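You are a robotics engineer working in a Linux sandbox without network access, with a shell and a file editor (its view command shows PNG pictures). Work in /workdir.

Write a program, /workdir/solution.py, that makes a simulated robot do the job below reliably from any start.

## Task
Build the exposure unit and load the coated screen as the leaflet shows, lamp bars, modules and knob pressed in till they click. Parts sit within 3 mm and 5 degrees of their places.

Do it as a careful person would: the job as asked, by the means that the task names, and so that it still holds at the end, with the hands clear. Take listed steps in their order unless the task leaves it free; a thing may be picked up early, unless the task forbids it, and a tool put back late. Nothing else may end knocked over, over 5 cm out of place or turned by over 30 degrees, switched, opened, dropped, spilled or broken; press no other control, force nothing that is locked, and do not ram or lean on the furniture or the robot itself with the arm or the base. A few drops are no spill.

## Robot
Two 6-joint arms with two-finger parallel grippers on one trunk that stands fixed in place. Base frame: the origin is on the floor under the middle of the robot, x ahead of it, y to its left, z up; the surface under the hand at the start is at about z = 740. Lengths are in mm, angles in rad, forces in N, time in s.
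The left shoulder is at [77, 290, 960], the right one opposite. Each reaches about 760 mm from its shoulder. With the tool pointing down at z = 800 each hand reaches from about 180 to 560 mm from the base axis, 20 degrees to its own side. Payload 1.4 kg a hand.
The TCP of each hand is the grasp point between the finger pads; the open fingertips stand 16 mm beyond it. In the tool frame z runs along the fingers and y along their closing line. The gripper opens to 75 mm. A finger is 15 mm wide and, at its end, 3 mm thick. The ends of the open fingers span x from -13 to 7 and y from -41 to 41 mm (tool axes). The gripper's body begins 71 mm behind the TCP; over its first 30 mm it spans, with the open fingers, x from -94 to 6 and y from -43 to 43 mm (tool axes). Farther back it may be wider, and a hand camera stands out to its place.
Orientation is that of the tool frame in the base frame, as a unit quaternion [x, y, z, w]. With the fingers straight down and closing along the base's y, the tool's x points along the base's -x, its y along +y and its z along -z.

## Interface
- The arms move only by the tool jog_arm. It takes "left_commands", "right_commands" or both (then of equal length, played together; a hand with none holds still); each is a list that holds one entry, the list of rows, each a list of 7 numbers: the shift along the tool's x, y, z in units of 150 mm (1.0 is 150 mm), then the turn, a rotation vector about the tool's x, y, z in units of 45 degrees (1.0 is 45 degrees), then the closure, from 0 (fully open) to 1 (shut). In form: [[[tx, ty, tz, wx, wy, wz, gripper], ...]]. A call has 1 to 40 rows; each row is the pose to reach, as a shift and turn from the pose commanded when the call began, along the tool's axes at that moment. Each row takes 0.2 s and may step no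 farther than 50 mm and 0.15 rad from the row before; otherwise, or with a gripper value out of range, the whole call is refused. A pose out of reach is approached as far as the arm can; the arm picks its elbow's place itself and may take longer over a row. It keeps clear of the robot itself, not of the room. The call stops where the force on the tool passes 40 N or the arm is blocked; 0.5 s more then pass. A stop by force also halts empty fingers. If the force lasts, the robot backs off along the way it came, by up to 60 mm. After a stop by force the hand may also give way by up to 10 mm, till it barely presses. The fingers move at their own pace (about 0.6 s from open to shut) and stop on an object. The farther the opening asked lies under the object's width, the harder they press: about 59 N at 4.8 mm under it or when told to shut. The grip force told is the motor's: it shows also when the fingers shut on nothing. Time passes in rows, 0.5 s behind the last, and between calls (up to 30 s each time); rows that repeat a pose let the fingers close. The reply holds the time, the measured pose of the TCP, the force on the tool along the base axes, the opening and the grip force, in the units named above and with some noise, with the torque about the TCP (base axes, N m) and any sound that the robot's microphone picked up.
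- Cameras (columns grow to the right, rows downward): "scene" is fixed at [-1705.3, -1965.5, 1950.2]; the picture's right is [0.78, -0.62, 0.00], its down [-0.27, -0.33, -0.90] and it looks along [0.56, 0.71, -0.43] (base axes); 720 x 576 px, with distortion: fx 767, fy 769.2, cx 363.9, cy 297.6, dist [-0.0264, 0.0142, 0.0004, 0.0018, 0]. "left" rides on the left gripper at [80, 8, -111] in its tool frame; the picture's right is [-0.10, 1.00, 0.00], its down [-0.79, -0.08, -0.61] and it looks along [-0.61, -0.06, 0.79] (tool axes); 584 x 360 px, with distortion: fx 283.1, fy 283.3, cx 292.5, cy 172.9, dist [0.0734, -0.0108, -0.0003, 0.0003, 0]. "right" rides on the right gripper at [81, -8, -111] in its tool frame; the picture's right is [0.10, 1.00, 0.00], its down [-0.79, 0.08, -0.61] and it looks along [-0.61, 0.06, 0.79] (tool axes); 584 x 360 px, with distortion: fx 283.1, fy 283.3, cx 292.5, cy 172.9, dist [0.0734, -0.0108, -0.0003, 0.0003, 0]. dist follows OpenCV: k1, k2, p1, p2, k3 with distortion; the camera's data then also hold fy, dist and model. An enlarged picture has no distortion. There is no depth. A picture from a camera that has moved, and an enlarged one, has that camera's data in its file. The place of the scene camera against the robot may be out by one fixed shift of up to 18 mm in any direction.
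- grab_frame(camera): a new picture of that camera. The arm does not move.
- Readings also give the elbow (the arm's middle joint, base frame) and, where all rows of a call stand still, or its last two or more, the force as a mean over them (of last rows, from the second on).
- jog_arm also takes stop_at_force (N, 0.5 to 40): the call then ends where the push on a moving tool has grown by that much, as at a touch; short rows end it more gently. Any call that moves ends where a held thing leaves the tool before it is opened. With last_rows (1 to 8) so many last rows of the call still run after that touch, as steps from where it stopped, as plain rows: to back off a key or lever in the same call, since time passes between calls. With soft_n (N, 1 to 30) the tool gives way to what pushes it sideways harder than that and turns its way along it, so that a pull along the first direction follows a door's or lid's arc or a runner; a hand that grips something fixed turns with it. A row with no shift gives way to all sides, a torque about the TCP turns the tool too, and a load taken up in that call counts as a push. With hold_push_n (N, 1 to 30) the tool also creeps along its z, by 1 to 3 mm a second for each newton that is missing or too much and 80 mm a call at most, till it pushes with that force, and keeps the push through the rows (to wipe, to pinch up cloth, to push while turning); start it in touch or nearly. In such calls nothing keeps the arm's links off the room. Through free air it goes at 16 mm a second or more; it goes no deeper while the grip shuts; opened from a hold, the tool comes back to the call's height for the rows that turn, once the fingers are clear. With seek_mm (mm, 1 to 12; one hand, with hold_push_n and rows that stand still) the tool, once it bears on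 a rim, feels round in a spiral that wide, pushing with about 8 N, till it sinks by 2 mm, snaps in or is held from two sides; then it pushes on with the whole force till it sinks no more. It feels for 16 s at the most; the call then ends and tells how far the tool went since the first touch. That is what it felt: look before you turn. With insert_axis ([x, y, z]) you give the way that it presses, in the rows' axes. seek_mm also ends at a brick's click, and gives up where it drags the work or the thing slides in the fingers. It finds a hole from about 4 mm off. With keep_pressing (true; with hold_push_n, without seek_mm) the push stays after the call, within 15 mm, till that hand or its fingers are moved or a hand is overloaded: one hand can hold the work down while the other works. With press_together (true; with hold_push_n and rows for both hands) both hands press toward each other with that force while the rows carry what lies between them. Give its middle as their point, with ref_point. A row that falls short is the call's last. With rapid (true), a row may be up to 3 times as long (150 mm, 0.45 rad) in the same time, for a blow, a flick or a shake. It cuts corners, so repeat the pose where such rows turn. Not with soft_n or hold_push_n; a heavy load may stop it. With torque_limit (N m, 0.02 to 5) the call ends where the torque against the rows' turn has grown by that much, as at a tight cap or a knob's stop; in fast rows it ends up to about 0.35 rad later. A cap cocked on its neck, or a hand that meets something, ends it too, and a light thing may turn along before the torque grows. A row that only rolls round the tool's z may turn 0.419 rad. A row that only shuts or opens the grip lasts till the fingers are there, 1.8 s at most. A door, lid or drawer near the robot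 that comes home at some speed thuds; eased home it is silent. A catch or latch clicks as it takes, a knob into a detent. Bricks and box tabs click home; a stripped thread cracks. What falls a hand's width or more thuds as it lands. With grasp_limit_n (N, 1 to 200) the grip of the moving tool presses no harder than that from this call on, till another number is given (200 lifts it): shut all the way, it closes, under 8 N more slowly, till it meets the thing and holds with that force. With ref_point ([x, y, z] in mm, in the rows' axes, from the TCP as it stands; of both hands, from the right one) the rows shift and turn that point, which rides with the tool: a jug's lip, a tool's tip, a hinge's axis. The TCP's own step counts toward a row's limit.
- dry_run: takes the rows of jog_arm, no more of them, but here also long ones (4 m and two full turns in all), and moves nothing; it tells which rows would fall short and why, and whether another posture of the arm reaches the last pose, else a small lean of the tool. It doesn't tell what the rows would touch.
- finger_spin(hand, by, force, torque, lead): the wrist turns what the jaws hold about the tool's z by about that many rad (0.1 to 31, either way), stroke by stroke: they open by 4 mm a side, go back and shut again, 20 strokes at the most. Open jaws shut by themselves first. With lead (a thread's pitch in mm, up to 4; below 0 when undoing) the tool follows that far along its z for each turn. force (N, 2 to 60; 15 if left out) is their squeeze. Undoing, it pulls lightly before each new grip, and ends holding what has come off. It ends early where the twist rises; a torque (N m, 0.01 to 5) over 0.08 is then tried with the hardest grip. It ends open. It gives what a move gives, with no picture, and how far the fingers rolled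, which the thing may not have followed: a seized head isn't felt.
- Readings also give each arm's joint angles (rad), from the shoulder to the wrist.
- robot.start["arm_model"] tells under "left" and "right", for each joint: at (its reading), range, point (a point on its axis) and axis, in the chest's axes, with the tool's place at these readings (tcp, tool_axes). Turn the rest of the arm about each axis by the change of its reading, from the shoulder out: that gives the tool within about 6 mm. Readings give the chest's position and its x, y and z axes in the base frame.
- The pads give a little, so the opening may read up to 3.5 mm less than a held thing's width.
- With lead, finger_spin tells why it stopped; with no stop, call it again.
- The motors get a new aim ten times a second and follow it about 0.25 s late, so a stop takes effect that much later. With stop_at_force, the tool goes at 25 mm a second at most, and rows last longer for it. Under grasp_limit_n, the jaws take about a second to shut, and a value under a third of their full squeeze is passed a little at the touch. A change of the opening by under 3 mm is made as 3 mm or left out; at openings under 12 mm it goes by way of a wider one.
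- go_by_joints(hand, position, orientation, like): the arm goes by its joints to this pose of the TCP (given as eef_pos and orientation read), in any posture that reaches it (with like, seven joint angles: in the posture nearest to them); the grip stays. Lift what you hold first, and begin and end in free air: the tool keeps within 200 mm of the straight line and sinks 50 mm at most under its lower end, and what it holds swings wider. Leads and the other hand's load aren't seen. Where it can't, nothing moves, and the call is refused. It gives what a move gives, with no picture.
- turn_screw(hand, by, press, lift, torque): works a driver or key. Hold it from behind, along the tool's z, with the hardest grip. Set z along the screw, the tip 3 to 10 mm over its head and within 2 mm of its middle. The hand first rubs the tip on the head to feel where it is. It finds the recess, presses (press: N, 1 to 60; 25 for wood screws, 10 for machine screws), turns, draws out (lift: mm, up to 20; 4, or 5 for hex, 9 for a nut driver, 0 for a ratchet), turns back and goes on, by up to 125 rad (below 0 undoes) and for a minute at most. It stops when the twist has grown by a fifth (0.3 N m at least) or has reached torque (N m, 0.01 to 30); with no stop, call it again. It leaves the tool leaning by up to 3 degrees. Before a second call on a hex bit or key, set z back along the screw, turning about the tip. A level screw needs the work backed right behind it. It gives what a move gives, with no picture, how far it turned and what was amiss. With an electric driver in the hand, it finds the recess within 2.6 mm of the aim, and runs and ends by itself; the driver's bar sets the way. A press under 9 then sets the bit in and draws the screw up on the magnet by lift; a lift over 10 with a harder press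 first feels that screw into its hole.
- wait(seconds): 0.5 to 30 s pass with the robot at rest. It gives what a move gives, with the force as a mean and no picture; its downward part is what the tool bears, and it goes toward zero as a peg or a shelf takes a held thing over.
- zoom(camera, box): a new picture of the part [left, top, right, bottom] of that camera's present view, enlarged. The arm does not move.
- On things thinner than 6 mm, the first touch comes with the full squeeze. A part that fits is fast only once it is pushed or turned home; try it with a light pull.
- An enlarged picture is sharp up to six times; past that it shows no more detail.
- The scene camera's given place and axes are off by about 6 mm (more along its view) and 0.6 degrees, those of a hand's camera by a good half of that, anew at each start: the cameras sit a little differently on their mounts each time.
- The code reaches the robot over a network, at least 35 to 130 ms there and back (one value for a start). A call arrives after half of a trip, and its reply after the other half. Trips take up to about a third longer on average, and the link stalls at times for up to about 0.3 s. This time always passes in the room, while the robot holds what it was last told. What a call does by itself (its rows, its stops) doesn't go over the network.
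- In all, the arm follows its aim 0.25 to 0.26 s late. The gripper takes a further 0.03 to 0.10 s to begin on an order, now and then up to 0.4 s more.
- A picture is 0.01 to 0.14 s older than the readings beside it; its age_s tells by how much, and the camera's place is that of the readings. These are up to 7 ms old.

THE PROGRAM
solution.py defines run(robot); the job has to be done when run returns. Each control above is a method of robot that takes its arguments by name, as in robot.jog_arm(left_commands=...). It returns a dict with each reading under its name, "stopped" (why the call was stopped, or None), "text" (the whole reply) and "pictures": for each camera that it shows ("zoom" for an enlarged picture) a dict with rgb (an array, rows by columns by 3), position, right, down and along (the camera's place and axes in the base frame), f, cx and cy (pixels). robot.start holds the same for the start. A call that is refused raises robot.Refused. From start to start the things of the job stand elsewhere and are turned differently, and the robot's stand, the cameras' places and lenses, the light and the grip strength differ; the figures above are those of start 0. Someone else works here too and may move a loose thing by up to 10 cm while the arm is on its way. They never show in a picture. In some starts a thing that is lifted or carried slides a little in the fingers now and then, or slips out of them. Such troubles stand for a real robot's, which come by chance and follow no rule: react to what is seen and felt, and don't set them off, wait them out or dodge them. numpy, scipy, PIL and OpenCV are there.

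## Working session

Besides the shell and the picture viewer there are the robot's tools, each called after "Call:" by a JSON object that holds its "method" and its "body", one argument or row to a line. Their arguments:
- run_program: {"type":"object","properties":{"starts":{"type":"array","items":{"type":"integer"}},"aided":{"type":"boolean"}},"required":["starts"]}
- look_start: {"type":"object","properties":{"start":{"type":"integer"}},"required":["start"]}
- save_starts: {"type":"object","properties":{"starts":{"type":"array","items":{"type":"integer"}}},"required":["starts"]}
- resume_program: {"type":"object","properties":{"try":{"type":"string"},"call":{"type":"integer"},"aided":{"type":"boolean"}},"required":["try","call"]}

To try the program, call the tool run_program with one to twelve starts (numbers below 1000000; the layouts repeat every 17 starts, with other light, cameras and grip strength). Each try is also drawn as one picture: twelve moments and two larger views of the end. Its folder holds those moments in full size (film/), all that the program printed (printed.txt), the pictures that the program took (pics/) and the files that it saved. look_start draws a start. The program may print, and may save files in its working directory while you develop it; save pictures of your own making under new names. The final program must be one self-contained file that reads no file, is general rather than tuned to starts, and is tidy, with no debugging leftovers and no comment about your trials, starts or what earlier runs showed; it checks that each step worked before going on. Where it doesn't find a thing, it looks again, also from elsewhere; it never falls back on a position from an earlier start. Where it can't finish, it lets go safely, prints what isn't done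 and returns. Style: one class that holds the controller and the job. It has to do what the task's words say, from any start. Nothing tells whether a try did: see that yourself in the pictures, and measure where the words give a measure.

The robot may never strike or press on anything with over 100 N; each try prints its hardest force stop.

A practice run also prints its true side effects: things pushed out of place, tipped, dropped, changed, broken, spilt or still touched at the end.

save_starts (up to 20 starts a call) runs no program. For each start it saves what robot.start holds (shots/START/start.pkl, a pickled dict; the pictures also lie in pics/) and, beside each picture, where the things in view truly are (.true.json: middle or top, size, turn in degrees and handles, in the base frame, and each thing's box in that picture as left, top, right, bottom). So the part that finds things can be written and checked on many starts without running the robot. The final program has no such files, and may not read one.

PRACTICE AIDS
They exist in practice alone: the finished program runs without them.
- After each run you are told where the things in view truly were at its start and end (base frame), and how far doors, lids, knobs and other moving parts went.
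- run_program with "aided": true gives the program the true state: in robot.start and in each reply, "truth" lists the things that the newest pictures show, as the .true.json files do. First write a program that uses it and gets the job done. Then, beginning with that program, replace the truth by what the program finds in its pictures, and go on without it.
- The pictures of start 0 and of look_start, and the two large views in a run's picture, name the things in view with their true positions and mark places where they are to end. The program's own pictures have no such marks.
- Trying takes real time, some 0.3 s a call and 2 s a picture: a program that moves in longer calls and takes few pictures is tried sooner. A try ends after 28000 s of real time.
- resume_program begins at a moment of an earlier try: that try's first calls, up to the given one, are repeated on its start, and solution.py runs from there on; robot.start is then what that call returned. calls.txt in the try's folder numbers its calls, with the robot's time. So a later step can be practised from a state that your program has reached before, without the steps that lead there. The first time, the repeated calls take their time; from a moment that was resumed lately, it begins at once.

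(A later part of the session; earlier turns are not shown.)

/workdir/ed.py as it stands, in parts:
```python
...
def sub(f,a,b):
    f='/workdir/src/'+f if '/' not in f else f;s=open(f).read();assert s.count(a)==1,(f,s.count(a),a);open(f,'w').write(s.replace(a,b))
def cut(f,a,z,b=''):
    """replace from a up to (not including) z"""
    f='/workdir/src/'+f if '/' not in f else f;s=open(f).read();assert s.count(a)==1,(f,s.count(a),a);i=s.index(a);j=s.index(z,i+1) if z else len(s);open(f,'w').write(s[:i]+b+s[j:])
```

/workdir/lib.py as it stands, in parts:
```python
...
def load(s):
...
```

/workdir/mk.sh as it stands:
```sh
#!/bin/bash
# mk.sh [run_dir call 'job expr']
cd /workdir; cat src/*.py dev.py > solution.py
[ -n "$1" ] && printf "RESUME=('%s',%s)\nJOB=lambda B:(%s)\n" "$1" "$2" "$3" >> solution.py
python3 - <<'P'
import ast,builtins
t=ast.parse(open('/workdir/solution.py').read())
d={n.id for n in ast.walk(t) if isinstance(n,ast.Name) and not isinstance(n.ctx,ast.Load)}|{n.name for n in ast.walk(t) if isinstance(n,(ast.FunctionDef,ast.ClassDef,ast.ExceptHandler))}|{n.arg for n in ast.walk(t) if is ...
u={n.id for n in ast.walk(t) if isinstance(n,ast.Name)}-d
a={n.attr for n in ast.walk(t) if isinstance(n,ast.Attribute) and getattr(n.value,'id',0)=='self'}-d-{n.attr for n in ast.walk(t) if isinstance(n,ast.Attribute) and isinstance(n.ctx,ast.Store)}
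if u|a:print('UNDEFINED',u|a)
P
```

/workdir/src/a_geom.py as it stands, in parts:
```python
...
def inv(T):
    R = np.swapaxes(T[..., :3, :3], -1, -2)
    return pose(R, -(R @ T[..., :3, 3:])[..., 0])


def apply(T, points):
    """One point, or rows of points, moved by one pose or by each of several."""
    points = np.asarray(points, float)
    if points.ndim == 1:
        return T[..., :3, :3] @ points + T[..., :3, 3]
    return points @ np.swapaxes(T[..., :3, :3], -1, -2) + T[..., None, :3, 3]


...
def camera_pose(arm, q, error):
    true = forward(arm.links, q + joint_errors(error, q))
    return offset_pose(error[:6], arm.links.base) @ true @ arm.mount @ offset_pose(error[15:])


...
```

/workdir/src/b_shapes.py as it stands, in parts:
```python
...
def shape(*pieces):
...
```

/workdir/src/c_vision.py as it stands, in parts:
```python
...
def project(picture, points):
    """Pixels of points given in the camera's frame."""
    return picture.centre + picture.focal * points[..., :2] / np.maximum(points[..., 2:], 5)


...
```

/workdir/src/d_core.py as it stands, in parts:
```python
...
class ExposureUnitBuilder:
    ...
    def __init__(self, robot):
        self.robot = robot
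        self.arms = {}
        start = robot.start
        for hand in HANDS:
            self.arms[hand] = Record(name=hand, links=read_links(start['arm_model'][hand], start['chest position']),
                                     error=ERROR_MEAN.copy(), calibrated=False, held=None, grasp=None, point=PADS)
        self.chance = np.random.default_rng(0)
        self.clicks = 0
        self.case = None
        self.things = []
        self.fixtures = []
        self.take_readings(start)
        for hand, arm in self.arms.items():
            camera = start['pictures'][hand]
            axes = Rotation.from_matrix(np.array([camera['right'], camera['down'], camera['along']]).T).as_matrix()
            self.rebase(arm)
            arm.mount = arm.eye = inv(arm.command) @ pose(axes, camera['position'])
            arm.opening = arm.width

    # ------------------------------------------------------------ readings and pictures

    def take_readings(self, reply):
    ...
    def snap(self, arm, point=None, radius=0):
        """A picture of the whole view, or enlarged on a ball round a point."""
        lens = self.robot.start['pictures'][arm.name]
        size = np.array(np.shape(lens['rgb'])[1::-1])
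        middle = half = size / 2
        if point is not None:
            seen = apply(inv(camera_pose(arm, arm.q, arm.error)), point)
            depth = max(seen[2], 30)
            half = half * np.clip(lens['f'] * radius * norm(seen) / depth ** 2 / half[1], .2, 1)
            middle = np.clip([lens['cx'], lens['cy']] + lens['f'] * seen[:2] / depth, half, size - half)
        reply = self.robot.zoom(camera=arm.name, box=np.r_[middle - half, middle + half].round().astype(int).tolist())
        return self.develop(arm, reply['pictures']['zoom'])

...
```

```bash
cd /workdir && cat src/f_move.py src/g_plan.py
```

```text
    # ------------------------------------------------------------ moving

    def obstacles(self, *skip):
        heights = self.surface(*skip)
        near = widened(heights, 2)
        wide = widened(near, 4)
        return Record(heights=heights, near=near, wide=wide, far=widened(wide, 10))

    @staticmethod
    def leeway(arm, q):
        """How far the joints are from their limits and the elbow from stretching, in rad."""
        return np.minimum(np.minimum(q - arm.links.range[:, 0], arm.links.range[:, 1] - q).min(-1), q[..., 2] + .95)

    @staticmethod
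    def clearance(arm, T, heights):
        """Room in mm that the hand's bulk has over a surface and beside the robot, the parked arm and the wall."""
        bulk = apply(T, BULK)
        x, y = bulk[..., 0], bulk[..., 1] * SIDE[arm.name]
        beside = np.min([x - 135, np.hypot(x - 60, y - 300) - 90, 720 - y, np.hypot(x - 130, y + 400) - 200], axis=(0, -1))
        return np.minimum(headroom(heights, bulk) - 3, 3 * beside)

    def play(self, arm, path, openings=None, trim=None, push=None):
        """Sends joint angles as rows, led by a trim and by what a steadily changing push needs.

        A call that is cut short is a setback."""
        path, arm.trim = np.array(path), arm.trim if trim is None else trim
        pushes = np.linspace(arm.push, arm.push if push is None else push, len(path) + 1)[1:]
        poses = forward(arm.links, path + arm.trim + strain(arm.links, path, pushes, arm.point))
        openings = np.broadcast_to(arm.opening if openings is None else openings, len(poses))
        while len(poses):
            steps = inv(arm.command) @ poses[:40]
            turns = rotvec(steps[:, :3, :3])
            count = max(1, np.cumprod(norm(turns, axis=1) < 2).sum())
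            rows = np.c_[steps[:, :3, 3] / 150, turns / (45 * DEG), np.clip(1 - openings[:40] / 75, 0, 1)][:count]
            reply = self.robot.jog_arm(**{arm.name + '_commands': [rows.tolist()]})
            self.take_readings(reply)
            arm.command, arm.opening = poses[count - 1], openings[count - 1]
            poses, openings = poses[count:], openings[count:]
            if reply['stopped'] or 'out of reach' in reply['text']:
                self.rebase(arm)
                raise Setback(f'the {arm.name} arm was stopped: {reply["stopped"] or "out of reach"}')
        arm.aim, arm.push = path[-1], pushes[-1]

    @staticmethod
    def sweep(arm, start, end, stride=40):
        """Evenly spaced joint angles, eased in at the end, that keep within the limits of a row."""
        poses = forward(arm.links, np.linspace(start, end, 21))
        steps = inv(poses[:-1]) @ poses[1:]
        count = 20 * max(norm(steps[:, :3, 3], axis=1).max() / stride, norm(rotvec(steps[:, :3, :3]), axis=1).max() / .12)
        share = np.cumsum([.5, *[1] * int(count), .5])
        return start + (end - start) * (share / share[-1])[:, None]

    def slide(self, arm, T, stride=12, push=None):
        """Moves the fingers along a straight line."""
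        start = tool_pose(arm, arm.aim)
        step = difference(T, start)
        count = 1 + int(max(norm(step[:3]) / stride, norm(step[3:]) / .08))
        path = readings_for(arm, np.array([nudged(start, step * (k + 1) / count, (0, 0, 0)) for k in range(count)]))
        if self.leeway(arm, path).min() < min(-.1, self.leeway(arm, arm.aim) - .05):
            raise Setback(f'the {arm.name} arm cannot follow a line')
        self.play(arm, path, push=push)

    def step(self, arm, move, stride=12, push=None):
        self.slide(arm, shift(move) @ tool_pose(arm, arm.aim), stride, push)

    def bear(self, arm, push):
        """Stays where the hand has got to and pushes there with this force."""
        rows = 2 + int(max(norm(push - arm.push) / 2, np.abs(arm.q - arm.aim).max() / .03))
        self.play(arm, np.linspace(arm.aim, arm.q, rows + 1)[1:], trim=np.zeros(6), push=push)

    def settle(self, arm, T):
        """Goes to T nearby so that friction holds each joint back as it will on the way down from there."""
        q = readings_for(arm, T)
        if self.leeway(arm, q) < -.1:
            raise Setback(f'the {arm.name} arm does not reach')
        lead = LAG * np.where(readings_for(arm, shift(-10 * Z) @ T) - q < -LAG, -1, 1)
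        self.play(arm, [*self.sweep(arm, arm.aim, q - 2.5 * lead, 12), *(q - k * lead for k in (2.5, 1, .4, 0))], trim=.6 * lead)

    def travel(self, arm, goal):
        """Goes to joint angles through free air; away from both ends it stays above anything that may stand loose."""
        obstacles, routes = self.obstacles(), []

        def raised(q, height):
            lifted = q + np.array([0, -1, 0, 1, 0, 0]) * height / norm(forward(arm.links, q)[:2, 3] - arm.links.base[:2])
            return np.clip(lifted, *(arm.links.range + [.02, -.02]).T)

        for first, last in sorted(np.ndindex(5, 5), key=sum):
            stops = [arm.aim, *(raised(q, 35 * k) for q, k in ((arm.aim, first), (goal, last)) if k), goal]
            poses = tool_pose(arm, np.vstack([np.linspace(a, b, 30) for a, b in zip(stops, stops[1:])]))
            points = fingers_at(poses, max(arm.width, arm.opening))
            if arm.held:
                points = np.hstack([points, apply(poses @ arm.grasp, SHAPES[arm.held.kind].edges['point'][::3])])
            away = norm(poses[:, None, :2, 3] - poses[[0, -1], :2, 3], axis=2).min(1)
            room = np.min([self.clearance(arm, poses, obstacles.far), 3 * (points[..., 0].min(1) - 125),
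                           np.where(away < 3, 99, headroom(obstacles.far, points)),
                           np.where(away < 35, 99, points[..., 2].min(1) - TABLE - 72)], axis=0)
            routes.append(((np.minimum(away, 22) - room).max(), stops))
            if routes[-1][0] <= 0:
                break
        stops = min(routes, key=lambda route: route[0])[1]
        path = [*np.vstack([self.sweep(arm, a, b, 25 if arm.held else 40) for a, b in zip(stops, stops[1:])]), goal]
        self.play(arm, path, trim=np.zeros(6))

    def approach(self, arm, T):
        self.travel(arm, readings_for(arm, shift(10 * Z) @ T))
        self.settle(arm, T)

    @staticmethod
    def polar(arm, bearing, reach, height, lean=0):
        """Joint angles for the fingers pointing down, at a bearing toward the arm's own side."""
        swing = rz(bearing * SIDE[arm.name])
        return joints(arm.links, pose(swing @ ry(-lean) @ DOWN, np.r_[arm.links.base[:2], height] + reach * swing @ X))

    def park(self, arm):
        goal = self.polar(arm, 35, 250, 960)
        if np.abs(goal - arm.aim).max() > .05:
            self.travel(arm, goal)

    def call_up(self, arm):
        """Gives an arm the bench to itself."""
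        for other in self.arms.values():
            if other is not arm:
                self.park(other)

    def set_opening(self, arm, opening, rows=3):
        self.play(arm, [arm.aim] * (rows + 1), np.r_[np.linspace(arm.width, opening, rows + 1)[1:], opening])

    # ------------------------------------------------------------ first look round

    def lookouts(self, arm, point):
        """Safe postures from which the camera has a point in its free field."""
        q = self.chance.uniform([-1.2, -.4, -.8, -.55, -.45, -1.7], [1.2, 1, 1, .15, .45, 1.7], (40000, 6))
        q[:, 3] -= q[:, 1] + q[:, 2]
        q = np.vstack([arm.aim, q[self.leeway(arm, q) > .08]])
        T = tool_pose(arm, q)
        camera = T @ arm.eye
        seen = apply(inv(camera), point)
        ray, slope = unit(camera[:, :3, 3] - point), seen[:, :2] / np.maximum(seen[:, 2:], 1)
        good = np.flatnonzero((T[:, 2, 3] > 850) & (T[:, 2, 3] < 1000) & (ray[:, 2] > .5) & (np.abs(slope[:, 0]) < .7)
                              & (np.abs(slope[:, 1] + .28) < .16))
        heights = self.obstacles().far
        good = good[np.minimum(self.clearance(arm, T[good], heights), headroom(heights, fingers_at(T[good], 75))) > 35]
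        return Record(q=q[good], ray=ray[good], slope=slope[good], distance=norm(seen[good], axis=1))

    def sweep_bench(self, arm):
        """Wide pictures of the arm's half of the bench, then of the case from postures that differ widely."""
        pictures, case = [], None
        arm.opening = 0
        for bearing, reach in ((20, 235), (-10, 235), (-42, 250), (-35, 390), (-8, 390), (18, 390)):
            goal = self.polar(arm, bearing, reach, 1000 - reach / 6, reach / 30 - 8)
            self.play(arm, [*self.sweep(arm, arm.aim, goal), goal])
            pictures.append(self.snap(arm))
        for picture in pictures[::-1] * 2:
            if not getattr(picture, 'sighting', None):
                found = self.sight_case(picture, case)
                case = case if found is None else found
        return pictures

    def calibrate(self, arm):
        point = apply(self.case.T, SHAPES['case'].centre)
        posts = self.lookouts(arm, point)
        worth = (np.abs(posts.slope[:, 0]) < .3) * (posts.distance > 240) * posts.ray[:, 2] / posts.distance
        chosen = [worth.argmax()]
        for _ in range(6):
            apart = norm((posts.q[:, None] - posts.q[chosen]) * [1.5, 1, 1, 1, 1.3, .6], axis=2).min(1)
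            chosen.append((apart * worth).argmax())
        pictures, arm.opening = [], 75
        for q in sorted(posts.q[chosen], key=lambda q: q[5]):
            self.travel(arm, q)
            pictures.append(self.snap(arm, point, 140))
            self.sight_case(pictures[-1], self.case.T)
        self.solve_eye(arm, pictures)
        return pictures

    def survey(self):
        for arm in self.arms.values():
            self.play(arm, self.sweep(arm, arm.aim, self.polar(arm, 35, 250, 960)))
        wide, close = [], []
        for arm in self.arms.values():
            wide += self.sweep_bench(arm)
            self.play(arm, self.sweep(arm, arm.aim, self.polar(arm, 35, 250, 960)))
        if not any(picture.sighting for picture in wide):
            raise Setback('the case is not in view')
        self.solve_arms(wide)
        self.find_fixtures(wide)
        for arm in self.arms.values():
            self.call_up(arm)
            close += self.calibrate(arm)
        self.solve_arms(wide + close)
        self.find_fixtures(wide)
        return wide

    # ------------------------------------------------------------ taking stock

    def nearest_arm(self, point):
        return min(self.arms.values(), key=lambda arm: norm(point - arm.links.base))

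    def look_round(self, point, radius, count):
        """Pictures of a ball round a point from directions that differ."""
        arm = self.nearest_arm(point)
        self.call_up(arm)
        posts, pictures, arm.opening = self.lookouts(arm, point), [], 75
        cost = np.abs(posts.distance - 3.2 * radius) / 150 - 2 * np.minimum(posts.ray[:, 2], .85)
        for _ in range(count if len(cost) else 0):
            best = np.argmin(cost + 1.5 * np.abs(posts.q - arm.aim).max(1))
            cost = cost + 8 * np.maximum(0, .6 - norm(posts.ray - posts.ray[best], axis=1))
            self.travel(arm, posts.q[best])
            pictures.append(self.snap(arm, point, radius))
        return pictures

    def inspect(self, kind, T):
        """Measures a part from close by."""
        model = SHAPES[kind]
        return self.identify(self.look_round(apply(T, model.centre), norm(model.size) / 2 + 20, 3), kind, T)

    def missing(self, kind):
        return PARTS[kind].count - sum(thing.kind == kind for thing in self.things)

    def follow_up(self, pictures, kind, region):
        """Inspects what looks like a missing part in the pictures, and takes into stock what is one."""
        doubtful = []

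        def enter(found):
            centre = apply(found.T, SHAPES[kind].centre)
            if self.missing(kind) and all(norm(centre - apply(self.place_of(thing), SHAPES[thing.kind].centre)) > 12
                                          for thing in self.things):
                self.things.append(Record(kind=kind, T=found.T, seat=None))

        for candidate in self.search(pictures, kind, region)[:self.missing(kind) + 3]:
            if not self.missing(kind) or len(doubtful) >= self.missing(kind) and candidate.score < .6:
                break
            found = self.inspect(kind, candidate.T)
            if found.score > .8:
                enter(found)
            elif found.score > .68:
                doubtful.append(found)
        for found in sorted(doubtful, key=lambda found: -found.score):
            enter(found)

    def bench(self):
        """Low and high corner of the area that the mats and the case span."""
        mats = np.array([fixture.T[:2, 3] for fixture in self.fixtures if fixture.kind == 'mat'])
        middle = np.r_[mats[:, 0].mean(), mats[:, 1].mean() if len(mats) == 2 else self.case.T[1, 3]]
        return middle + np.array([[-175, -415], [175, 415]])

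    def take_stock(self, pictures=()):
        """Finds all missing parts: in the given pictures, then in new ones from nearer and nearer."""
        region = self.bench() + [[-70, -70], [110, 70]]
        for spacing in (None, 260, 170):
            if spacing and any(map(self.missing, PARTS)):
                xs, ys = (np.linspace(low + 90, high - 90, 1 + round((high - low - 180) / spacing)) for low, high in region.T)
                pictures = [picture for point in lattice(xs, ys, [TABLE]) for picture in self.look_round(point, spacing / 2, 1)]
            for kind in filter(self.missing, PARTS):
                self.follow_up(pictures, kind, region)

    def find_again(self, thing):
        """Looks for a part where it was last, then round there, then all over the bench."""
        T, model = self.place_of(thing), SHAPES[thing.kind]
        self.things = [other for other in self.things if other is not thing]
        found = self.inspect(thing.kind, T)
        if found.score > .72:
            self.things.append(Record(kind=thing.kind, T=found.T, seat=None))
            return
        point = np.r_[T[:2, 3], TABLE + 15]
        self.follow_up(self.look_round(point, 130, 3), thing.kind, point[:2] + np.array([[-150], [150]]))
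        self.take_stock()

    def find_case(self):
        """Measures the case anew."""
        point = apply(self.case.T, SHAPES['case'].centre)
        for count, guess in ((1, self.case.T), (3, None)):
            for picture in self.look_round(point, 100 + 30 * count, count):
                T = self.sight_case(picture, guess)
                if T is not None:
                    self.case.T = pose(rz(heading(T[:3, 0])), (*T[:2, 3], TABLE))
                    return
        raise Setback('the case is not in view')

    # ------------------------------------------------------------ planning

    def stances(self, kind, lie, spots, leans, obstacles):
        """Every way for a hand to hold a part that lies so, moved to each of the spots, with its cost."""
        model, ways, rows = SHAPES[kind], grasps(kind), []
        for R, margin, penalty in leans:
            T = lie @ ways.T @ about(PADS, R)
            askance = np.abs((lie @ ways.T)[:, 2, 1])
            chosen = np.flatnonzero((T[:, 2, 2] < -.45) & ((askance < askance.min() + .02) | (PARTS[kind].period > 0)
                                                           | (len(spots) == 1) & (askance < .5)))
            T = T[chosen]
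            if leans is TIPPED:
                T[:, 2, 3] -= apply(T @ inv(ways.T[chosen]), model.corners)[..., 2].min(1)
            if len(spots) > 1:
                above = np.hstack([fingers_at(T, ways.width[chosen]), apply(T, BULK)])[..., 2].min(1) > 0
                T, chosen = T[above], chosen[above]
            for number, arm in enumerate(self.arms.values()):
                for first in range(0, len(spots), 20):
                    poses = spots[first:first + 20, None] @ T
                    leeway = np.min([self.leeway(arm, readings_for(arm, shift(up * Z) @ poses)) for up in (0, 45)], axis=0)
                    spot, way = np.nonzero(leeway > .04)
                    poses, leeway, way = poses[spot, way], leeway[spot, way], chosen[way]
                    fingers = np.hstack([fingers_at(poses, ways.width[way] + extra) for extra in (0, margin)])
                    room, bulk = headroom(obstacles.near, fingers), self.clearance(arm, poses, obstacles.far)
                    sight = unit(apply(poses, arm.eye[:3, 3]) - apply(poses, PADS))[:, 2]
                    row = np.zeros(len(way), STANCE)
                    row['arm'], row['spot'], row['family'] = number, first + spot, 2 * ways.family[way] + number
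                    row['tool'], row['grasp'], row['width'], row['margin'] = poses, inv(ways.T[way]), ways.width[way], margin
                    row['cost'] = (penalty + ways.flaw[way] + 5 * (1 + poses[:, 2, 2]) + 2 * (1 - sight) + 3 * askance[way] ** 2
                                   + 6 * np.maximum(0, .3 - leeway) + np.maximum(0, 1 - bulk / 20)
                                   + np.clip(1 - headroom(obstacles.wide, fingers), 0, 1.5))
                    rows.append(row[(room > .3) & (bulk > 0)])
        return np.concatenate([np.zeros(0, STANCE), *rows])

    def free_spots(self, kind, lie, heights):
        """Moves that take a part lying at the origin to level, free places."""
        high, low, (near, far) = widened(heights, 14), -widened(-heights, 14), self.bench()
        period = PARTS[kind].period if lie[2, 2] > .9 else 360
        points = lattice(np.arange(near[0] + 15, far[0] - 100, 12), np.arange(near[1] + 20, far[1] - 20, 12), [0])
        points[:, 2] = heights[map_index(points)]
        points = points[(points[:, 2] < TABLE + MAT + 1) & (high - low < 1)[map_index(points)]]
        spots = np.concatenate([np.zeros((0, 4, 4)), *pose(rz(np.arange(0, period or 1, 15)), points[:, None])])
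        footprint = apply(spots @ lie, SHAPES[kind].edges['point'][::7])
        under = map_index(footprint)
        spots = spots[(high[under].max(1) - low[under].min(1) < 1) & (footprint[..., 0].min(1) > near[0] - 10)]
        return self.chance.permutation(spots)[:300 if period else 60]

    def plan(self, thing, goal=None, keep_free=()):
        """The next pick and put on the cheapest way to a goal pose, or to any free place: (pick, put, arrives, cost).

        Where no one grasp serves at both ends, the part is set down in between and taken anew."""
        kind, here, size = thing.kind, np.eye(4)[None], 2 * grasps(thing.kind).family.max() + 2
        obstacles, small = self.obstacles(thing), SHAPES[kind].size[1] < 45
        around = Record(near=obstacles.near, wide=obstacles.wide, far=self.obstacles().far)
        picks = self.stances(kind, thing.T, here, STRAIGHT + ASKEW * int(norm(SHAPES[kind].size) < 66), around)
        puts = np.zeros(0, STANCE) if goal is None else self.stances(kind, goal, here, [(np.eye(3), 8, 0)], obstacles)
        puts['cost'] *= 2
        direct = len(puts)

        def totals(stances):
            return stances['cost'] + least(puts['cost'], puts['family'], size)[stances['family']]

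        if totals(picks).min(initial=np.inf) > 7:
            heights = np.maximum(obstacles.heights, height_map(keep_free))
            for R in [np.eye(3), rx(90)][:1 + (small and thing.T[2, 2] < .7)]:
                lie = resting(SHAPES[kind], R)
                spots = self.free_spots(kind, lie, heights)
                level = self.stances(kind, lie, spots, STRAIGHT[:1], obstacles)
                onward = least(totals(level) if len(puts) else level['cost'], level['spot'], len(spots))
                if small and kind != 'post' and thing.T[2, 2] < .7:
                    level = np.r_[level, self.stances(kind, lie, spots, TIPPED, obstacles)]
                level['cost'] += onward[level['spot']] + 3.5
                puts = np.r_[puts, level]
        if not np.isfinite(totals(picks)).any():
            raise Setback(f'there is no way to take the {kind}')
        pick = picks[totals(picks).argmin()]
        best = np.where(puts['family'] == pick['family'], puts['cost'], np.inf).argmin()
        return Record(pick=pick, put=puts[best], arrives=best < direct, cost=totals(picks).min())
```

```bash
cd /workdir && cat src/h_handle.py dev.py show.py ed.py
```

```text
    # ------------------------------------------------------------ handling parts

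    def refit(self, picture, thing, *spread):
        """Fits a thing to one picture near its known pose; spreads as in stiffness."""
        T = self.place_of(thing)
        views = self.views([picture], thing.kind, T, thing)
        return max((fit(views, SHAPES[thing.kind], T, stiffness(*spread), (*coarse, 1.2, .7, .5, .4))
                    for coarse in ((), (4, 2.8, 1.8))), key=lambda found: found.merit)

    def correct(self, arm, miss, pivot):
        """Moves the hand's aim by what a point of it was seen to miss."""
        self.settle(arm, nudged(tool_pose(arm, arm.aim), miss, pivot))

    def pick(self, arm, thing, stance, grasp):
        model, tool, down = SHAPES[thing.kind], stance['tool'], way_in(stance['tool'])
        gap = min(45, apply(thing.T, model.corners)[:, 2].max() + 24 - tool[2, 3])
        self.call_up(arm)
        arm.opening = min(75, stance['width'] + stance['margin'])
        self.approach(arm, shift(-gap * down) @ tool)
        for _ in range(3):
            picture = self.snap(arm, apply(thing.T, model.centre), norm(model.size) / 2 + 12)
            found = self.refit(picture, thing, 5, 5, .7, .5, .5, 4)
            if found.score < .62:
                raise Setback(f'the {thing.kind} is no longer where it was')
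            miss = difference(shift(-gap * down) @ found.T @ inv(thing.T) @ tool, tool_pose(arm, arm.q), PADS)
            self.correct(arm, miss, PADS)
            if norm(miss[:2]) < stance['margin'] / 4:
                break
        self.step(arm, gap * down, 6)
        self.set_opening(arm, 0, 4)
        if not -4.5 < arm.width - stance['width'] < 3:
            raise Setback(f'the fingers did not get the {thing.kind}')
        arm.held, arm.grasp, arm.point, thing.seat = thing, grasp, apply(grasp, model.centre), None
        self.step(arm, 8 * Z, 3, PARTS[thing.kind].weight * Z)
        self.step(arm, 30 * Z)

    def let_go(self, arm, margin=8):
        """Takes all strain off the hand, opens it and draws it out."""
        self.bear(arm, np.zeros(3))
        if arm.held:
            arm.held.T, arm.held = self.place_of(arm.held), None
        arm.point = PADS
        self.set_opening(arm, min(75, arm.width + margin + 1))
        self.step(arm, -35 * way_in(tool_pose(arm, arm.aim)), 7)

    def measure_grasp(self, arm, picture, planned):
        """Fits the held part in the tool's frame; the pads fix it across, but it may have slid or swung between them."""
        thing, tool = arm.held, tool_pose(arm, arm.q)
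        views = self.views([picture], thing.kind, tool @ arm.grasp, thing, tool)
        prior = stiffness(3, .5, 1.5, 1, 5, 1)
        guesses = [arm.grasp, *(shift(x * X) @ about(PADS, ry(swing)) @ arm.grasp for x, swing in ((3, 0), (-3, 0), (0, 8), (0, -8)))]
        found = max((fit(views, SHAPES[thing.kind], guess, prior, (2.5, 1.7, 1.2, .7, .5, .4), planned) for guess in guesses),
                    key=lambda found: found.merit)
        if found.score > .5:
            arm.grasp = found.T

    def set_down(self, arm, stance):
        """Puts the held part on the bench."""
        model = SHAPES[arm.held.kind]
        self.travel(arm, readings_for(arm, shift(25 * Z) @ stance['tool']))
        picture = self.snap(arm, apply(self.place_of(arm.held), model.centre), norm(model.size) / 2 + 12)
        self.measure_grasp(arm, picture, stance['grasp'])
        self.settle(arm, shift(10 * Z) @ stance['tool'] @ stance['grasp'] @ inv(arm.grasp))
        self.step(arm, -11 * Z, 2.5)
        self.bear(arm, -1.5 * Z)
        self.let_go(arm, stance['margin'])

    def line_up(self, arm, seat, planned, aside):
        """Steers the held part by sight to just over its place, and returns that place as this arm sees it."""
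        thing, model = arm.held, SHAPES[arm.held.kind]
        base = next((other for other in self.things if other.kind == SUPPORTS.get(thing.kind)), self.case)
        on_base, over = inv(self.place_of(base)) @ self.case.T @ seat, shift((PARTS[thing.kind].entry + 4) * Z + aside)
        foot = lattice([-.5, .5], [-.5, .5], [0]) * model.size * bool(PARTS[thing.kind].period)
        for look in range(7):
            picture = self.snap(arm, self.place_of(thing)[:3, 3], norm(model.size[:2]) / 2 + 45)
            self.measure_grasp(arm, picture, planned)
            found = self.refit(picture, base, 5, 5, 1.5, .3, .3, 2)
            if found.score < .55:
                raise Setback(f'the {base.kind} is no longer where it was')
            goal, now = found.T @ on_base, self.place_of(thing)
            off = apply(over @ goal, foot) - apply(now, foot)
            if look and norm(off[:, :2], axis=1).max() < .5 + .15 * look and np.abs(off[:, 2]).max() < 3.5:
                break
            self.correct(arm, difference(over @ goal, now) * (.7 if look else 1), arm.grasp[:3, 3])
        return goal

    def insert(self, arm, seat):
        """Slides the held part into its place and presses it home."""
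        thing, part, planned = arm.held, PARTS[arm.held.kind], arm.grasp
        self.approach(arm, shift((part.entry + 15) * Z) @ self.case.T @ seat @ inv(planned))
        ahead = unit(np.cross(tool_pose(arm, arm.q)[:3, 1], Z))
        for aside in (0, 1.3, -1.3, 2.6, -2.6):
            goal, clicks = self.line_up(arm, seat, planned, aside * ahead), self.clicks

            def height():
                return (inv(goal) @ self.place_of(thing))[2, 3]

            self.step(arm, (max(part.entry - 8, 0) - height()) * Z, 2)
            self.bear(arm, -2 * Z)
            if height() < part.entry - 2.5:
                self.step(arm, -max(height(), 0) * Z, 4)
                for force in (8, 14, 20, 26, 31) if part.clicks else (4,):
                    self.bear(arm, -force * Z)
                    if self.clicks > clicks:
                        break
                if self.clicks > clicks or height() < 3:
                    self.let_go(arm)
                    thing.seat = seat
                    return
            self.bear(arm, part.weight * Z)
            self.step(arm, (part.entry + 8 - height()) * Z, 4)
        raise Setback(f'the {thing.kind} does not go in')

    # ------------------------------------------------------------ moving the case

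    def lane(self, goal):
        """The room that the case sweeps on its way to a goal."""
        block = shape(box(0, 0, 296, 206, 0, 40, 'plain'))
        return [(block, nudged(self.case.T, share * difference(goal, self.case.T), (0, 0, 0))) for share in np.linspace(0, 1, 7)]

    def working_place(self):
        """The nearest place between the mats to which the case can be drawn."""
        fixed = height_map([(SHAPES[fixture.kind], fixture.T) for fixture in self.fixtures]) > TABLE + 1
        front = apply(self.case.T, SHAPES['case'].corners)[:, 0].min()
        farthest = min(front - self.bench()[0, 0] + 25, self.case.T[0, 3] - 345)
        moves = [shift((-pull, aside, 0)) @ self.case.T for pull in np.arange(farthest, 20, -20) for aside in (0, 10, -10, 20, -20)]
        touched = (fixed & (height_map(self.lane(self.case.T)[:1]) > TABLE + 1)).sum()
        return next((goal for goal in moves if (fixed & (height_map(self.lane(goal)) > TABLE + 1)).sum() <= touched), self.case.T)

    def clear_lane(self, goal):
        lane = self.lane(goal)
        swept = height_map(lane)
        for _ in range(10):
            blocking = [thing for thing in self.things if thing.seat is None
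                        and swept[map_index(apply(thing.T, SHAPES[thing.kind].edges['point']))].max() > TABLE + 1]
            if not blocking:
                return
            self.attempt(blocking, None, lane)
        raise Setback('the way of the case cannot be cleared')

    def rim_hold(self, goal):
        """The arm and the tool's pose on the case's rim, nearly in line with its weight, that serve best for a move."""
        obstacles, options = self.obstacles(self.case), []
        holds = [pose(rz(turned + flip) @ DOWN @ ry(lean), (*point, RIM - 1.5 + abs(lean) / 15)) @ shift(-PADS)
                 for turned, point in [*((0, (x, y)) for x in range(-40, 21, 10) for y in (-93.5, 93.5)),
                                       *((90, (-138.5, y)) for y in range(-40, 41, 10))]
                 for flip in (0, 180) for lean in range(-30, 31, 10)]
        T = self.case.T @ np.array(holds)
        out_of_line = (apply(T, PADS) - apply(self.case.T, (25, 0, 0)))[:, 1]
        for arm in self.arms.values():
            leeway = np.min([self.leeway(arm, readings_for(arm, shift(up * Z) @ end @ holds))
                             for end in (self.case.T, goal) for up in (0, 50)], axis=0)
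            room = np.min([headroom(obstacles.wide, fingers_at(T, 18)), self.clearance(arm, T, obstacles.far),
                           self.clearance(arm, goal @ holds, obstacles.far)], axis=0)
            cost = np.abs(out_of_line) / 15 + 5 * (1 + T[:, 2, 2]) + 12 * np.maximum(0, .4 - leeway) + 100 * ((room < 0) | (leeway < 0))
            options.append((cost.min(), arm, holds[cost.argmin()]))
        cost, arm, hold = min(options, key=lambda option: option[0])
        if cost >= 100:
            raise Setback('the case cannot be taken by its rim')
        return arm, hold

    def move_case(self, goal):
        """Slides the case by its rim, with a push that grows until it keeps up."""
        if norm((goal - self.case.T)[:2, 3]) < 15:
            return
        self.clear_lane(goal)
        self.find_case()
        arm, hold = self.rim_hold(goal)
        self.call_up(arm)
        arm.opening = 18
        self.approach(arm, shift(25 * Z) @ self.case.T @ hold)
        found = self.refit(self.snap(arm), self.case, 5, 5, 1.5, .3, .3, 2)
        if found.score < .55:
            raise Setback('the case is no longer where it was')
        self.correct(arm, difference(shift(20 * Z) @ found.T @ hold, tool_pose(arm, arm.q), PADS), PADS)
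        self.step(arm, -22 * Z, 5)
        self.set_opening(arm, 0)
        if not 1.5 < arm.width < 6:
            raise Setback('the fingers did not get the rim')
        start, way, force = tool_pose(arm, arm.q), (goal - self.case.T)[:3, 3], 5
        for _ in range(30):
            gone = (tool_pose(arm, arm.q) - start)[:3, 3] @ unit(way)
            if gone > norm(way) + 2:
                break
            behind = (tool_pose(arm, arm.aim) - start)[:3, 3] @ unit(way) - gone
            force = np.clip(force + .12 * (behind - 3), 0, 24)
            self.slide(arm, shift(min(gone + 18, norm(way) + 10) * unit(way)) @ start, 3, force * unit(way))
        self.let_go(arm, 14)
        self.find_case()

    # ------------------------------------------------------------ the job

    def recover(self, thing):
        """Frees the hands after a setback and finds out how things stand."""
        for arm in self.arms.values():
            if arm.held and arm.width > 6:
                raise NotImplementedError
            elif arm.opening < 3:
                self.let_go(arm, 14)
        self.find_case()
        if thing and thing.seat is None:
            self.find_again(thing)

    def attempt(self, things, seats, keep_free=()):
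        """Takes the handiest of some parts one hop toward the handiest of some seats, or out of the way."""
        thing = things[0]
        try:
            seat = seats[0] if seats else None
            plan = self.plan(thing, None if seat is None else self.case.T @ seat, keep_free)
            arm = self.arms[HANDS[plan.pick['arm']]]
            self.pick(arm, thing, plan.pick, plan.put['grasp'])
            if plan.arrives:
                self.insert(arm, seat)
            else:
                self.set_down(arm, plan.put)
                self.find_again(thing)
        except Setback as setback:
            print(f'Setback: {setback}.')
            self.recover(thing)

    def open_seats(self, kind, places):
        taken = [thing.seat[:3, 3] for thing in self.things if thing.kind == kind and thing.seat is not None]
        return [shift(place) for place in places if all(norm(place - other) > 10 for other in taken)]

    def install(self, steps):
        for kind, places in steps:
            for _ in range(5 + 3 * len(places)):
                loose = [thing for thing in self.things if thing.kind == kind and thing.seat is None]
                if loose:
                    self.attempt(loose, self.open_seats(kind, places))

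    def build(self):
        self.take_stock(self.survey())
        home = self.case.T
        self.move_case(self.working_place())
        self.install(FITTING)
        self.move_case(home)
        self.install(LOADING)
        for arm in self.arms.values():
            self.park(arm)


# ---- dev only
import pickle,time,traceback,sys,os,functools
np.set_printoptions(precision=2,suppress=True,linewidth=170)
KIND={'exposure unit case':'case','lamp bar':'bar','cooling fan':'fan','lamp driver':'driver','timer knob':'knob','switch module':'switch','corner post':'post','framed glass pane':'pane','coated screen':'screen','pressure pad':'pad','ring weight':'weight'}
LOG=open('log.txt','w');DEV=Record(R=None,B=None,depth=0,shots=[],states={})
def log(*a): print('%4d %6.1f'%(DEV.R.n,DEV.R.t),' '*DEV.depth,*a,file=LOG,flush=True)
def tilt(T): return np.degrees(np.arccos(np.clip(T[2,2],-1,1)))
def pdesc(T,kind=None): return '%s y%.1f T%.1f'%((apply(T,SHAPES[kind].centre) if kind else T[:3,3]).round(1),heading(T[:3,0]),tilt(T))
def d6(A,B,p=(0,0,0)): return (difference(A,B,p)*[1,1,1,57.3,57.3,57.3]).round(1)
class Rec:
    def __init__(s,r): s.r=r;s.start=r.start;s.Refused=r.Refused;s.n=0;s.t=0;s.truth=[]
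    def __getattr__(s,name):
        def f(**k):
            s.n+=1;r=getattr(s.r,name)(**k);s.t=r.get('time_s',s.t);s.truth=r.get('truth',s.truth)
            if name!='zoom':
                s.last=r;x=[l for l in r['text'].split('\n') if not l.startswith(('left','right','chest','time'))]
                if x:log('   >>',x)
            return r
        return f
def truth(kind,p):
    t=min([t for t in DEV.R.truth if KIND.get(t['name'])==kind],key=lambda t:norm(p-t['centre']),default=None)
    return '' if t is None else 'true %s y%d T%d'%(t['centre'],t['yaw'],t['tilt'])
def shot(tag,f):
    for m in f.matches: DEV.shots.append((DEV.R.n,tag,m.picture.n,m.pixels.astype(np.float32),m.crisp.astype(np.float16)))
PICS={}
def hook(name,before=None,after=None):
    f=getattr(ExposureUnitBuilder,name)
    def g(s,*a,**k):
        if before:before(s,*a,**k)
        DEV.depth+=1
        try:r=f(s,*a,**k)
        except Setback as e:
            if not getattr(e,'seen',0):log('SETBACK in',name,e);e.seen=1
            raise
        finally:DEV.depth-=1
        if after:after(s,r,*a,**k)
        return r
    setattr(ExposureUnitBuilder,name,g)
def st(x): T=x['tool'];return '%s@%s tilt%d ask%d m%d'%(HANDS[x['arm']][0],T[:3,3].round().astype(int),180-tilt(T),np.degrees(np.arcsin(abs(T[2,1]))),x['margin'])
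def keep(s,*a,**k):
    if not any(arm.held for arm in s.arms.values()): DEV.states[DEV.R.n]=pickle.dumps({k:v for k,v in vars(s).items() if k!='robot'});log('-- state')
def snapped(s,p,*a,**k): p.n=DEV.R.n;PICS[p.n]=(cv2.imencode('.jpg',p.rgb[...,::-1],[1,97])[1],p.arm.name,p.q,p.width,p.focal,p.centre)
def held(s,arm): return (d6(s.place_of(arm.held),DEV.goal) if getattr(DEV,'goal',None) is not None else pdesc(s.place_of(arm.held)),truth(arm.held.kind,s.place_of(arm.held)[:3,3])) if arm.held else (tool_pose(arm,arm.q)[:3,3],)
hook('snap',None,snapped)
hook('attempt',keep);hook('move_case',lambda s,g:(keep(s),log('move_case',pdesc(s.case.T),'->',pdesc(g))))
hook('inspect',None,lambda s,f,kind,T:(log('inspect',kind,'%.2f'%f.score,pdesc(f.T,kind),truth(kind,f.T[:3,3])),shot('inspect '+kind,f)))
hook('find_case',None,lambda s,r:log('case',pdesc(s.case.T),truth('case',X)))
hook('plan',None,lambda s,P,t,*a:log('plan',t.kind,'%.1f'%P.cost,st(P.pick),'->',st(P.put),'' if P.arrives else 'STAGE'))
hook('refit',None,lambda s,f,p,t,*a:(log('refit',t.kind,'%.2f n%d'%(f.score,f.sought),d6(f.T,s.place_of(t))),shot(t.kind,f)))
hook('correct',lambda s,arm,m,p:log('correct',(m*[1,1,1,57.3,57.3,57.3]).round(1)))
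hook('pick',lambda s,*a:setattr(DEV,'goal',None),lambda s,r,arm,t,*a:log('picked',t.kind,'w',arm.width,'sag',d6(tool_pose(arm,arm.q),tool_pose(arm,arm.aim))))
hook('measure_grasp',None,lambda s,r,arm,p,pl:(f:=fit(s.views([p],arm.held.kind,s.place_of(arm.held),arm.held),SHAPES[arm.held.kind],s.place_of(arm.held),stiffness(*[.01]*6),(.4,)),log('grasp %.2f n%d'%(f.score,f.sought),d6(arm.grasp,pl,apply(inv(pl),PADS))),shot('held',f)))
hook('line_up',None,lambda s,g,*a:setattr(DEV,'goal',g))
hook('bear',None,lambda s,r,arm,F:log('bear %.0f'%F[2],*held(s,arm),'F',DEV.R.last[arm.name+'_ft_force'],'w',arm.width))
hook('slide',None,lambda s,r,arm,*a,**k:(arm.held or arm.push.any()) and log('slide',*held(s,arm),'push',arm.push.round(1)))
for n in('insert','set_down','recover','find_again','travel'):hook(n,None if n=='travel' else functools.partial(lambda n,s,*a:log(n),n))
def dev_run(robot,job):
    R=DEV.R=Rec(robot);t=time.process_time();B=DEV.B=ExposureUnitBuilder.__new__(ExposureUnitBuilder)
    try:
        if 'RESUME' in globals():
            run_dir,n=RESUME;vars(B).update(pickle.loads(pickle.load(open(f'/workdir/runs/{run_dir}/dev.pkl','rb'))['states'][n]));B.robot=R;R.n=n
        else:B.__init__(R)
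        job(B)
    except Exception: traceback.print_exc(file=sys.stdout);traceback.print_exc(file=LOG)
    log('end; cpu %.0f'%(time.process_time()-t));pickle.dump(dict(shots=DEV.shots,pics=PICS,states=DEV.states),open('dev.pkl','wb'))
def run(robot): dev_run(robot,globals().get('JOB',lambda B:B.build()))
"""show.py RUN first last [cols] [scale]: pictures of a dev run with their fits"""
import sys,pickle,cv2,numpy as np,glob
D=pickle.load(open(glob.glob(f'/workdir/runs/{sys.argv[1]}/dev.pkl')[0],'rb'));ns=[]
for r in sys.argv[2].split(','):
    a,*b=map(int,r.split('-'));ns+=[n for n in D['pics'] if a<=n<=(b or [a])[0]]
cols=int(sys.argv[3]) if len(sys.argv)>3 else 3;sc=float(sys.argv[4]) if len(sys.argv)>4 else min(1.5,2.6/cols);ims=[]
for n in ns:
    im=cv2.imdecode(D['pics'][n][0],1);im=cv2.resize(im,None,fx=sc,fy=sc,interpolation=cv2.INTER_AREA if sc<1 else cv2.INTER_CUBIC);tags=[]
    for _,tag,k,px,g in D['shots']:
        if k==n:
            tags.append(tag)
            for u,c in zip(px,g):cv2.circle(im,tuple((((u+.5)*sc-.5)*16).astype(int)),12,((255,255,0) if tag=='held' else (0,255,0)) if c>.2 else (0,0,255),-1,cv2.LINE_AA,4)
    cv2.putText(im,f'{n} '+' '.join(dict.fromkeys(tags)),(3,12),0,.42,(0,255,255),1);ims.append(im)
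h=max(i.shape[0] for i in ims);w=max(i.shape[1] for i in ims);M=np.zeros((-(-len(ims)//cols)*h,min(cols,len(ims))*w,3),np.uint8)
for k,i in enumerate(ims):M[k//cols*h:k//cols*h+i.shape[0],k%cols*w:k%cols*w+i.shape[1]]=i
cv2.imwrite('/workdir/m.png',M)
"""dev: exact replacement helper"""
def sub(f,a,b):
    f='/workdir/src/'+f if '/' not in f else f;s=open(f).read();assert s.count(a)==1,(f,s.count(a),a);open(f,'w').write(s.replace(a,b))
def cut(f,a,z,b=''):
    """replace from a up to (not including) z"""
    f='/workdir/src/'+f if '/' not in f else f;s=open(f).read();assert s.count(a)==1,(f,s.count(a),a);i=s.index(a);j=s.index(z,i+1) if z else len(s);open(f,'w').write(s[:i]+b+s[j:])
```

View /workdir/start0/pics/000_scene.png

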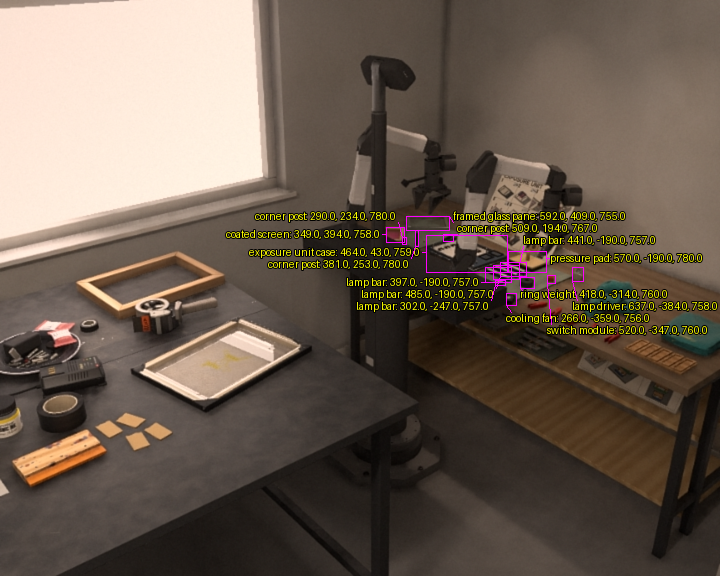

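```bash
cd /workdir && python3 - <<'P'
from ed import *
sub('d_core.py',"""            arm.opening = arm.width
""","""            arm.opening = arm.width
            arm.lens = Record(size=np.array(np.shape(camera['rgb'])[1::-1]), focal=camera['f'],
                              centre=np.array([camera['cx'], camera['cy']]))
""")
cut('d_core.py',"        lens = self.robot.start['pictures'][arm.name]","        reply = self.robot.zoom","""        middle = half = arm.lens.size / 2
        if point is not None:
            seen = apply(inv(camera_pose(arm, arm.q, arm.error)), point)
            half = half * np.clip(arm.lens.focal * radius * norm(seen) / max(seen[2], 30) ** 2 / half[1], .2, 1)
            middle = np.clip(project(arm.lens, seen), half, arm.lens.size - half)
""")
sub('/workdir/dev.py',"B.robot=R;R.n=n\n","""B.robot=R;R.n=n
            for h,a in B.arms.items():
                if not hasattr(a,'lens'):c=pickle.load(open('/workdir/shots/3/start.pkl','rb'))['pictures'][h];a.lens=Record(size=np.array(np.shape(c['rgb'])[1::-1]),focal=c['f'],centre=np.array([c['cx'],c['cy']]))
""")
P
./mk.sh 015_start3 228 'B.install(FITTING),B.move_case(shift(70*X)@B.case.T),B.install(LOADING)'
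```

```text
(no output)
```

Call:
{"method": "resume_program", "body": {
  "try": "015_start3",
  "call": 228,
  "aided": true
}}

```text
start 3: the program ran to its end; ended at 722 s after 207 calls; force stops 0; side effects: uv fan is still touched; picture: runs/017_start3/film.png
truly, at the start (base frame, mm): exposure unit case middle [482.0, 48.0, 759.0], turned -94.0 degrees; corner post middle [387.0, 280.0, 780.0], turned 60.0 degrees; corner post middle [436.0, 266.0, 780.0], turned -89.0 degrees; corner post middle [314.0, 384.0, 771.0], turned -28.0 degrees; corner post middle [316.0, 233.0, 771.0], turned 72.0 degrees; framed glass pane middle [587.0, 412.0, 755.0], turned -79.0 degrees; coated screen middle [408.0, 393.0, 758.0], turned -89.0 degrees; pressure pad middle [623.0, -194.0, 780.0], turned -89.0 degrees; ring weight middle [658.0, -320.0, 760.0], turned -12.0 degrees; lamp bar middle [538.0, -196.0, 757.0], turned -89.0 degrees; lamp bar middle [338.0, -146.0, 757.0], turned 103.0 degrees; lamp bar middle [450.0, -198.0, 757.0], turned -89.0 degrees; lamp bar middle [406.0, -198.0, 757.0], turned -89.0 degrees; lamp driver middle [337.0, -379.0, 764.0], turned -176.0 degrees; cooling fan middle [481.0, -293.0, 758.0], turned -179.0 degrees; switch module middle [554.0, -330.0, 760.0], turned -94.0 degrees
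truly, at the end (base frame, mm): exposure unit case middle [407.0, 50.0, 759.0], turned -93.0 degrees; corner post middle [387.0, 280.0, 780.0], turned 60.0 degrees; corner post middle [436.0, 266.0, 780.0], turned -89.0 degrees; corner post middle [314.0, 384.0, 771.0], turned -28.0 degrees; corner post middle [316.0, 233.0, 771.0], turned 72.0 degrees; framed glass pane middle [587.0, 412.0, 755.0], turned -79.0 degrees; coated screen middle [408.0, 393.0, 758.0], turned -89.0 degrees; pressure pad middle [623.0, -194.0, 780.0], turned -89.0 degrees; ring weight middle [658.0, -320.0, 760.0], turned -12.0 degrees; lamp bar middle [391.0, 91.0, 760.0], turned -93.0 degrees; lamp bar middle [463.0, 87.0, 760.0], turned 87.0 degrees; lamp bar middle [356.0, 93.0, 760.0], turned -93.0 degrees; lamp bar middle [427.0, 89.0, 760.0], turned -93.0 degrees; cooling fan middle [414.0, -50.0, 779.0], turned 177.0 degrees; switch module middle [554.0, -330.0, 760.0], turned -94.0 degrees; parts board middle [504.0, -251.0, 744.0], turned -89.0 degrees
Setback: the fan does not go in.
Traceback (most recent call last):
  File "solution.py", line 1579, in attempt
    self.insert(arm, seat)
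    ~~~~~~~~~~~^^^^^^^^^^^
  File "solution.py", line 1639, in g
    try:r=f(s,*a,**k)
          ~^^^^^^^^^^
  File "solution.py", line 1478, in insert
    raise Setback(f'the {thing.kind} does not go in')
<run_path>.Setback: the fan does not go in

During handling of the above exception, another exception occurred:

Traceback (most recent call last):
  File "solution.py", line 1673, in dev_run
    job(B)
    ~~~^^^
  File "solution.py", line 1678, in <lambda>
    JOB=lambda B:(B.install(FITTING),B.move_case(shift(70*X)@B.case.T),B.install(LOADING))
                  ~~~~~~~~~^^^^^^^^^
  File "solution.py", line 1596, in install
    self.attempt(loose, self.open_seats(kind, places))
    ~~~~~~~~~~~~^^^^^^^^^^^^^^^^^^^^^^^^^^^^^^^^^^^^^^
  File "solution.py", line 1639, in g
    try:r=f(s,*a,**k)
          ~^^^^^^^^^^
  File "solution.py", line 1585, in attempt
    self.recover(thing)
    ~~~~~~~~~~~~^^^^^^^
  File "solution.py", line 1639, in g
    try:r=f(s,*a,**k)
          ~^^^^^^^^^^
  File "solution.py", line 1563, in recover
    raise NotImplementedError
NotImplementedError
```

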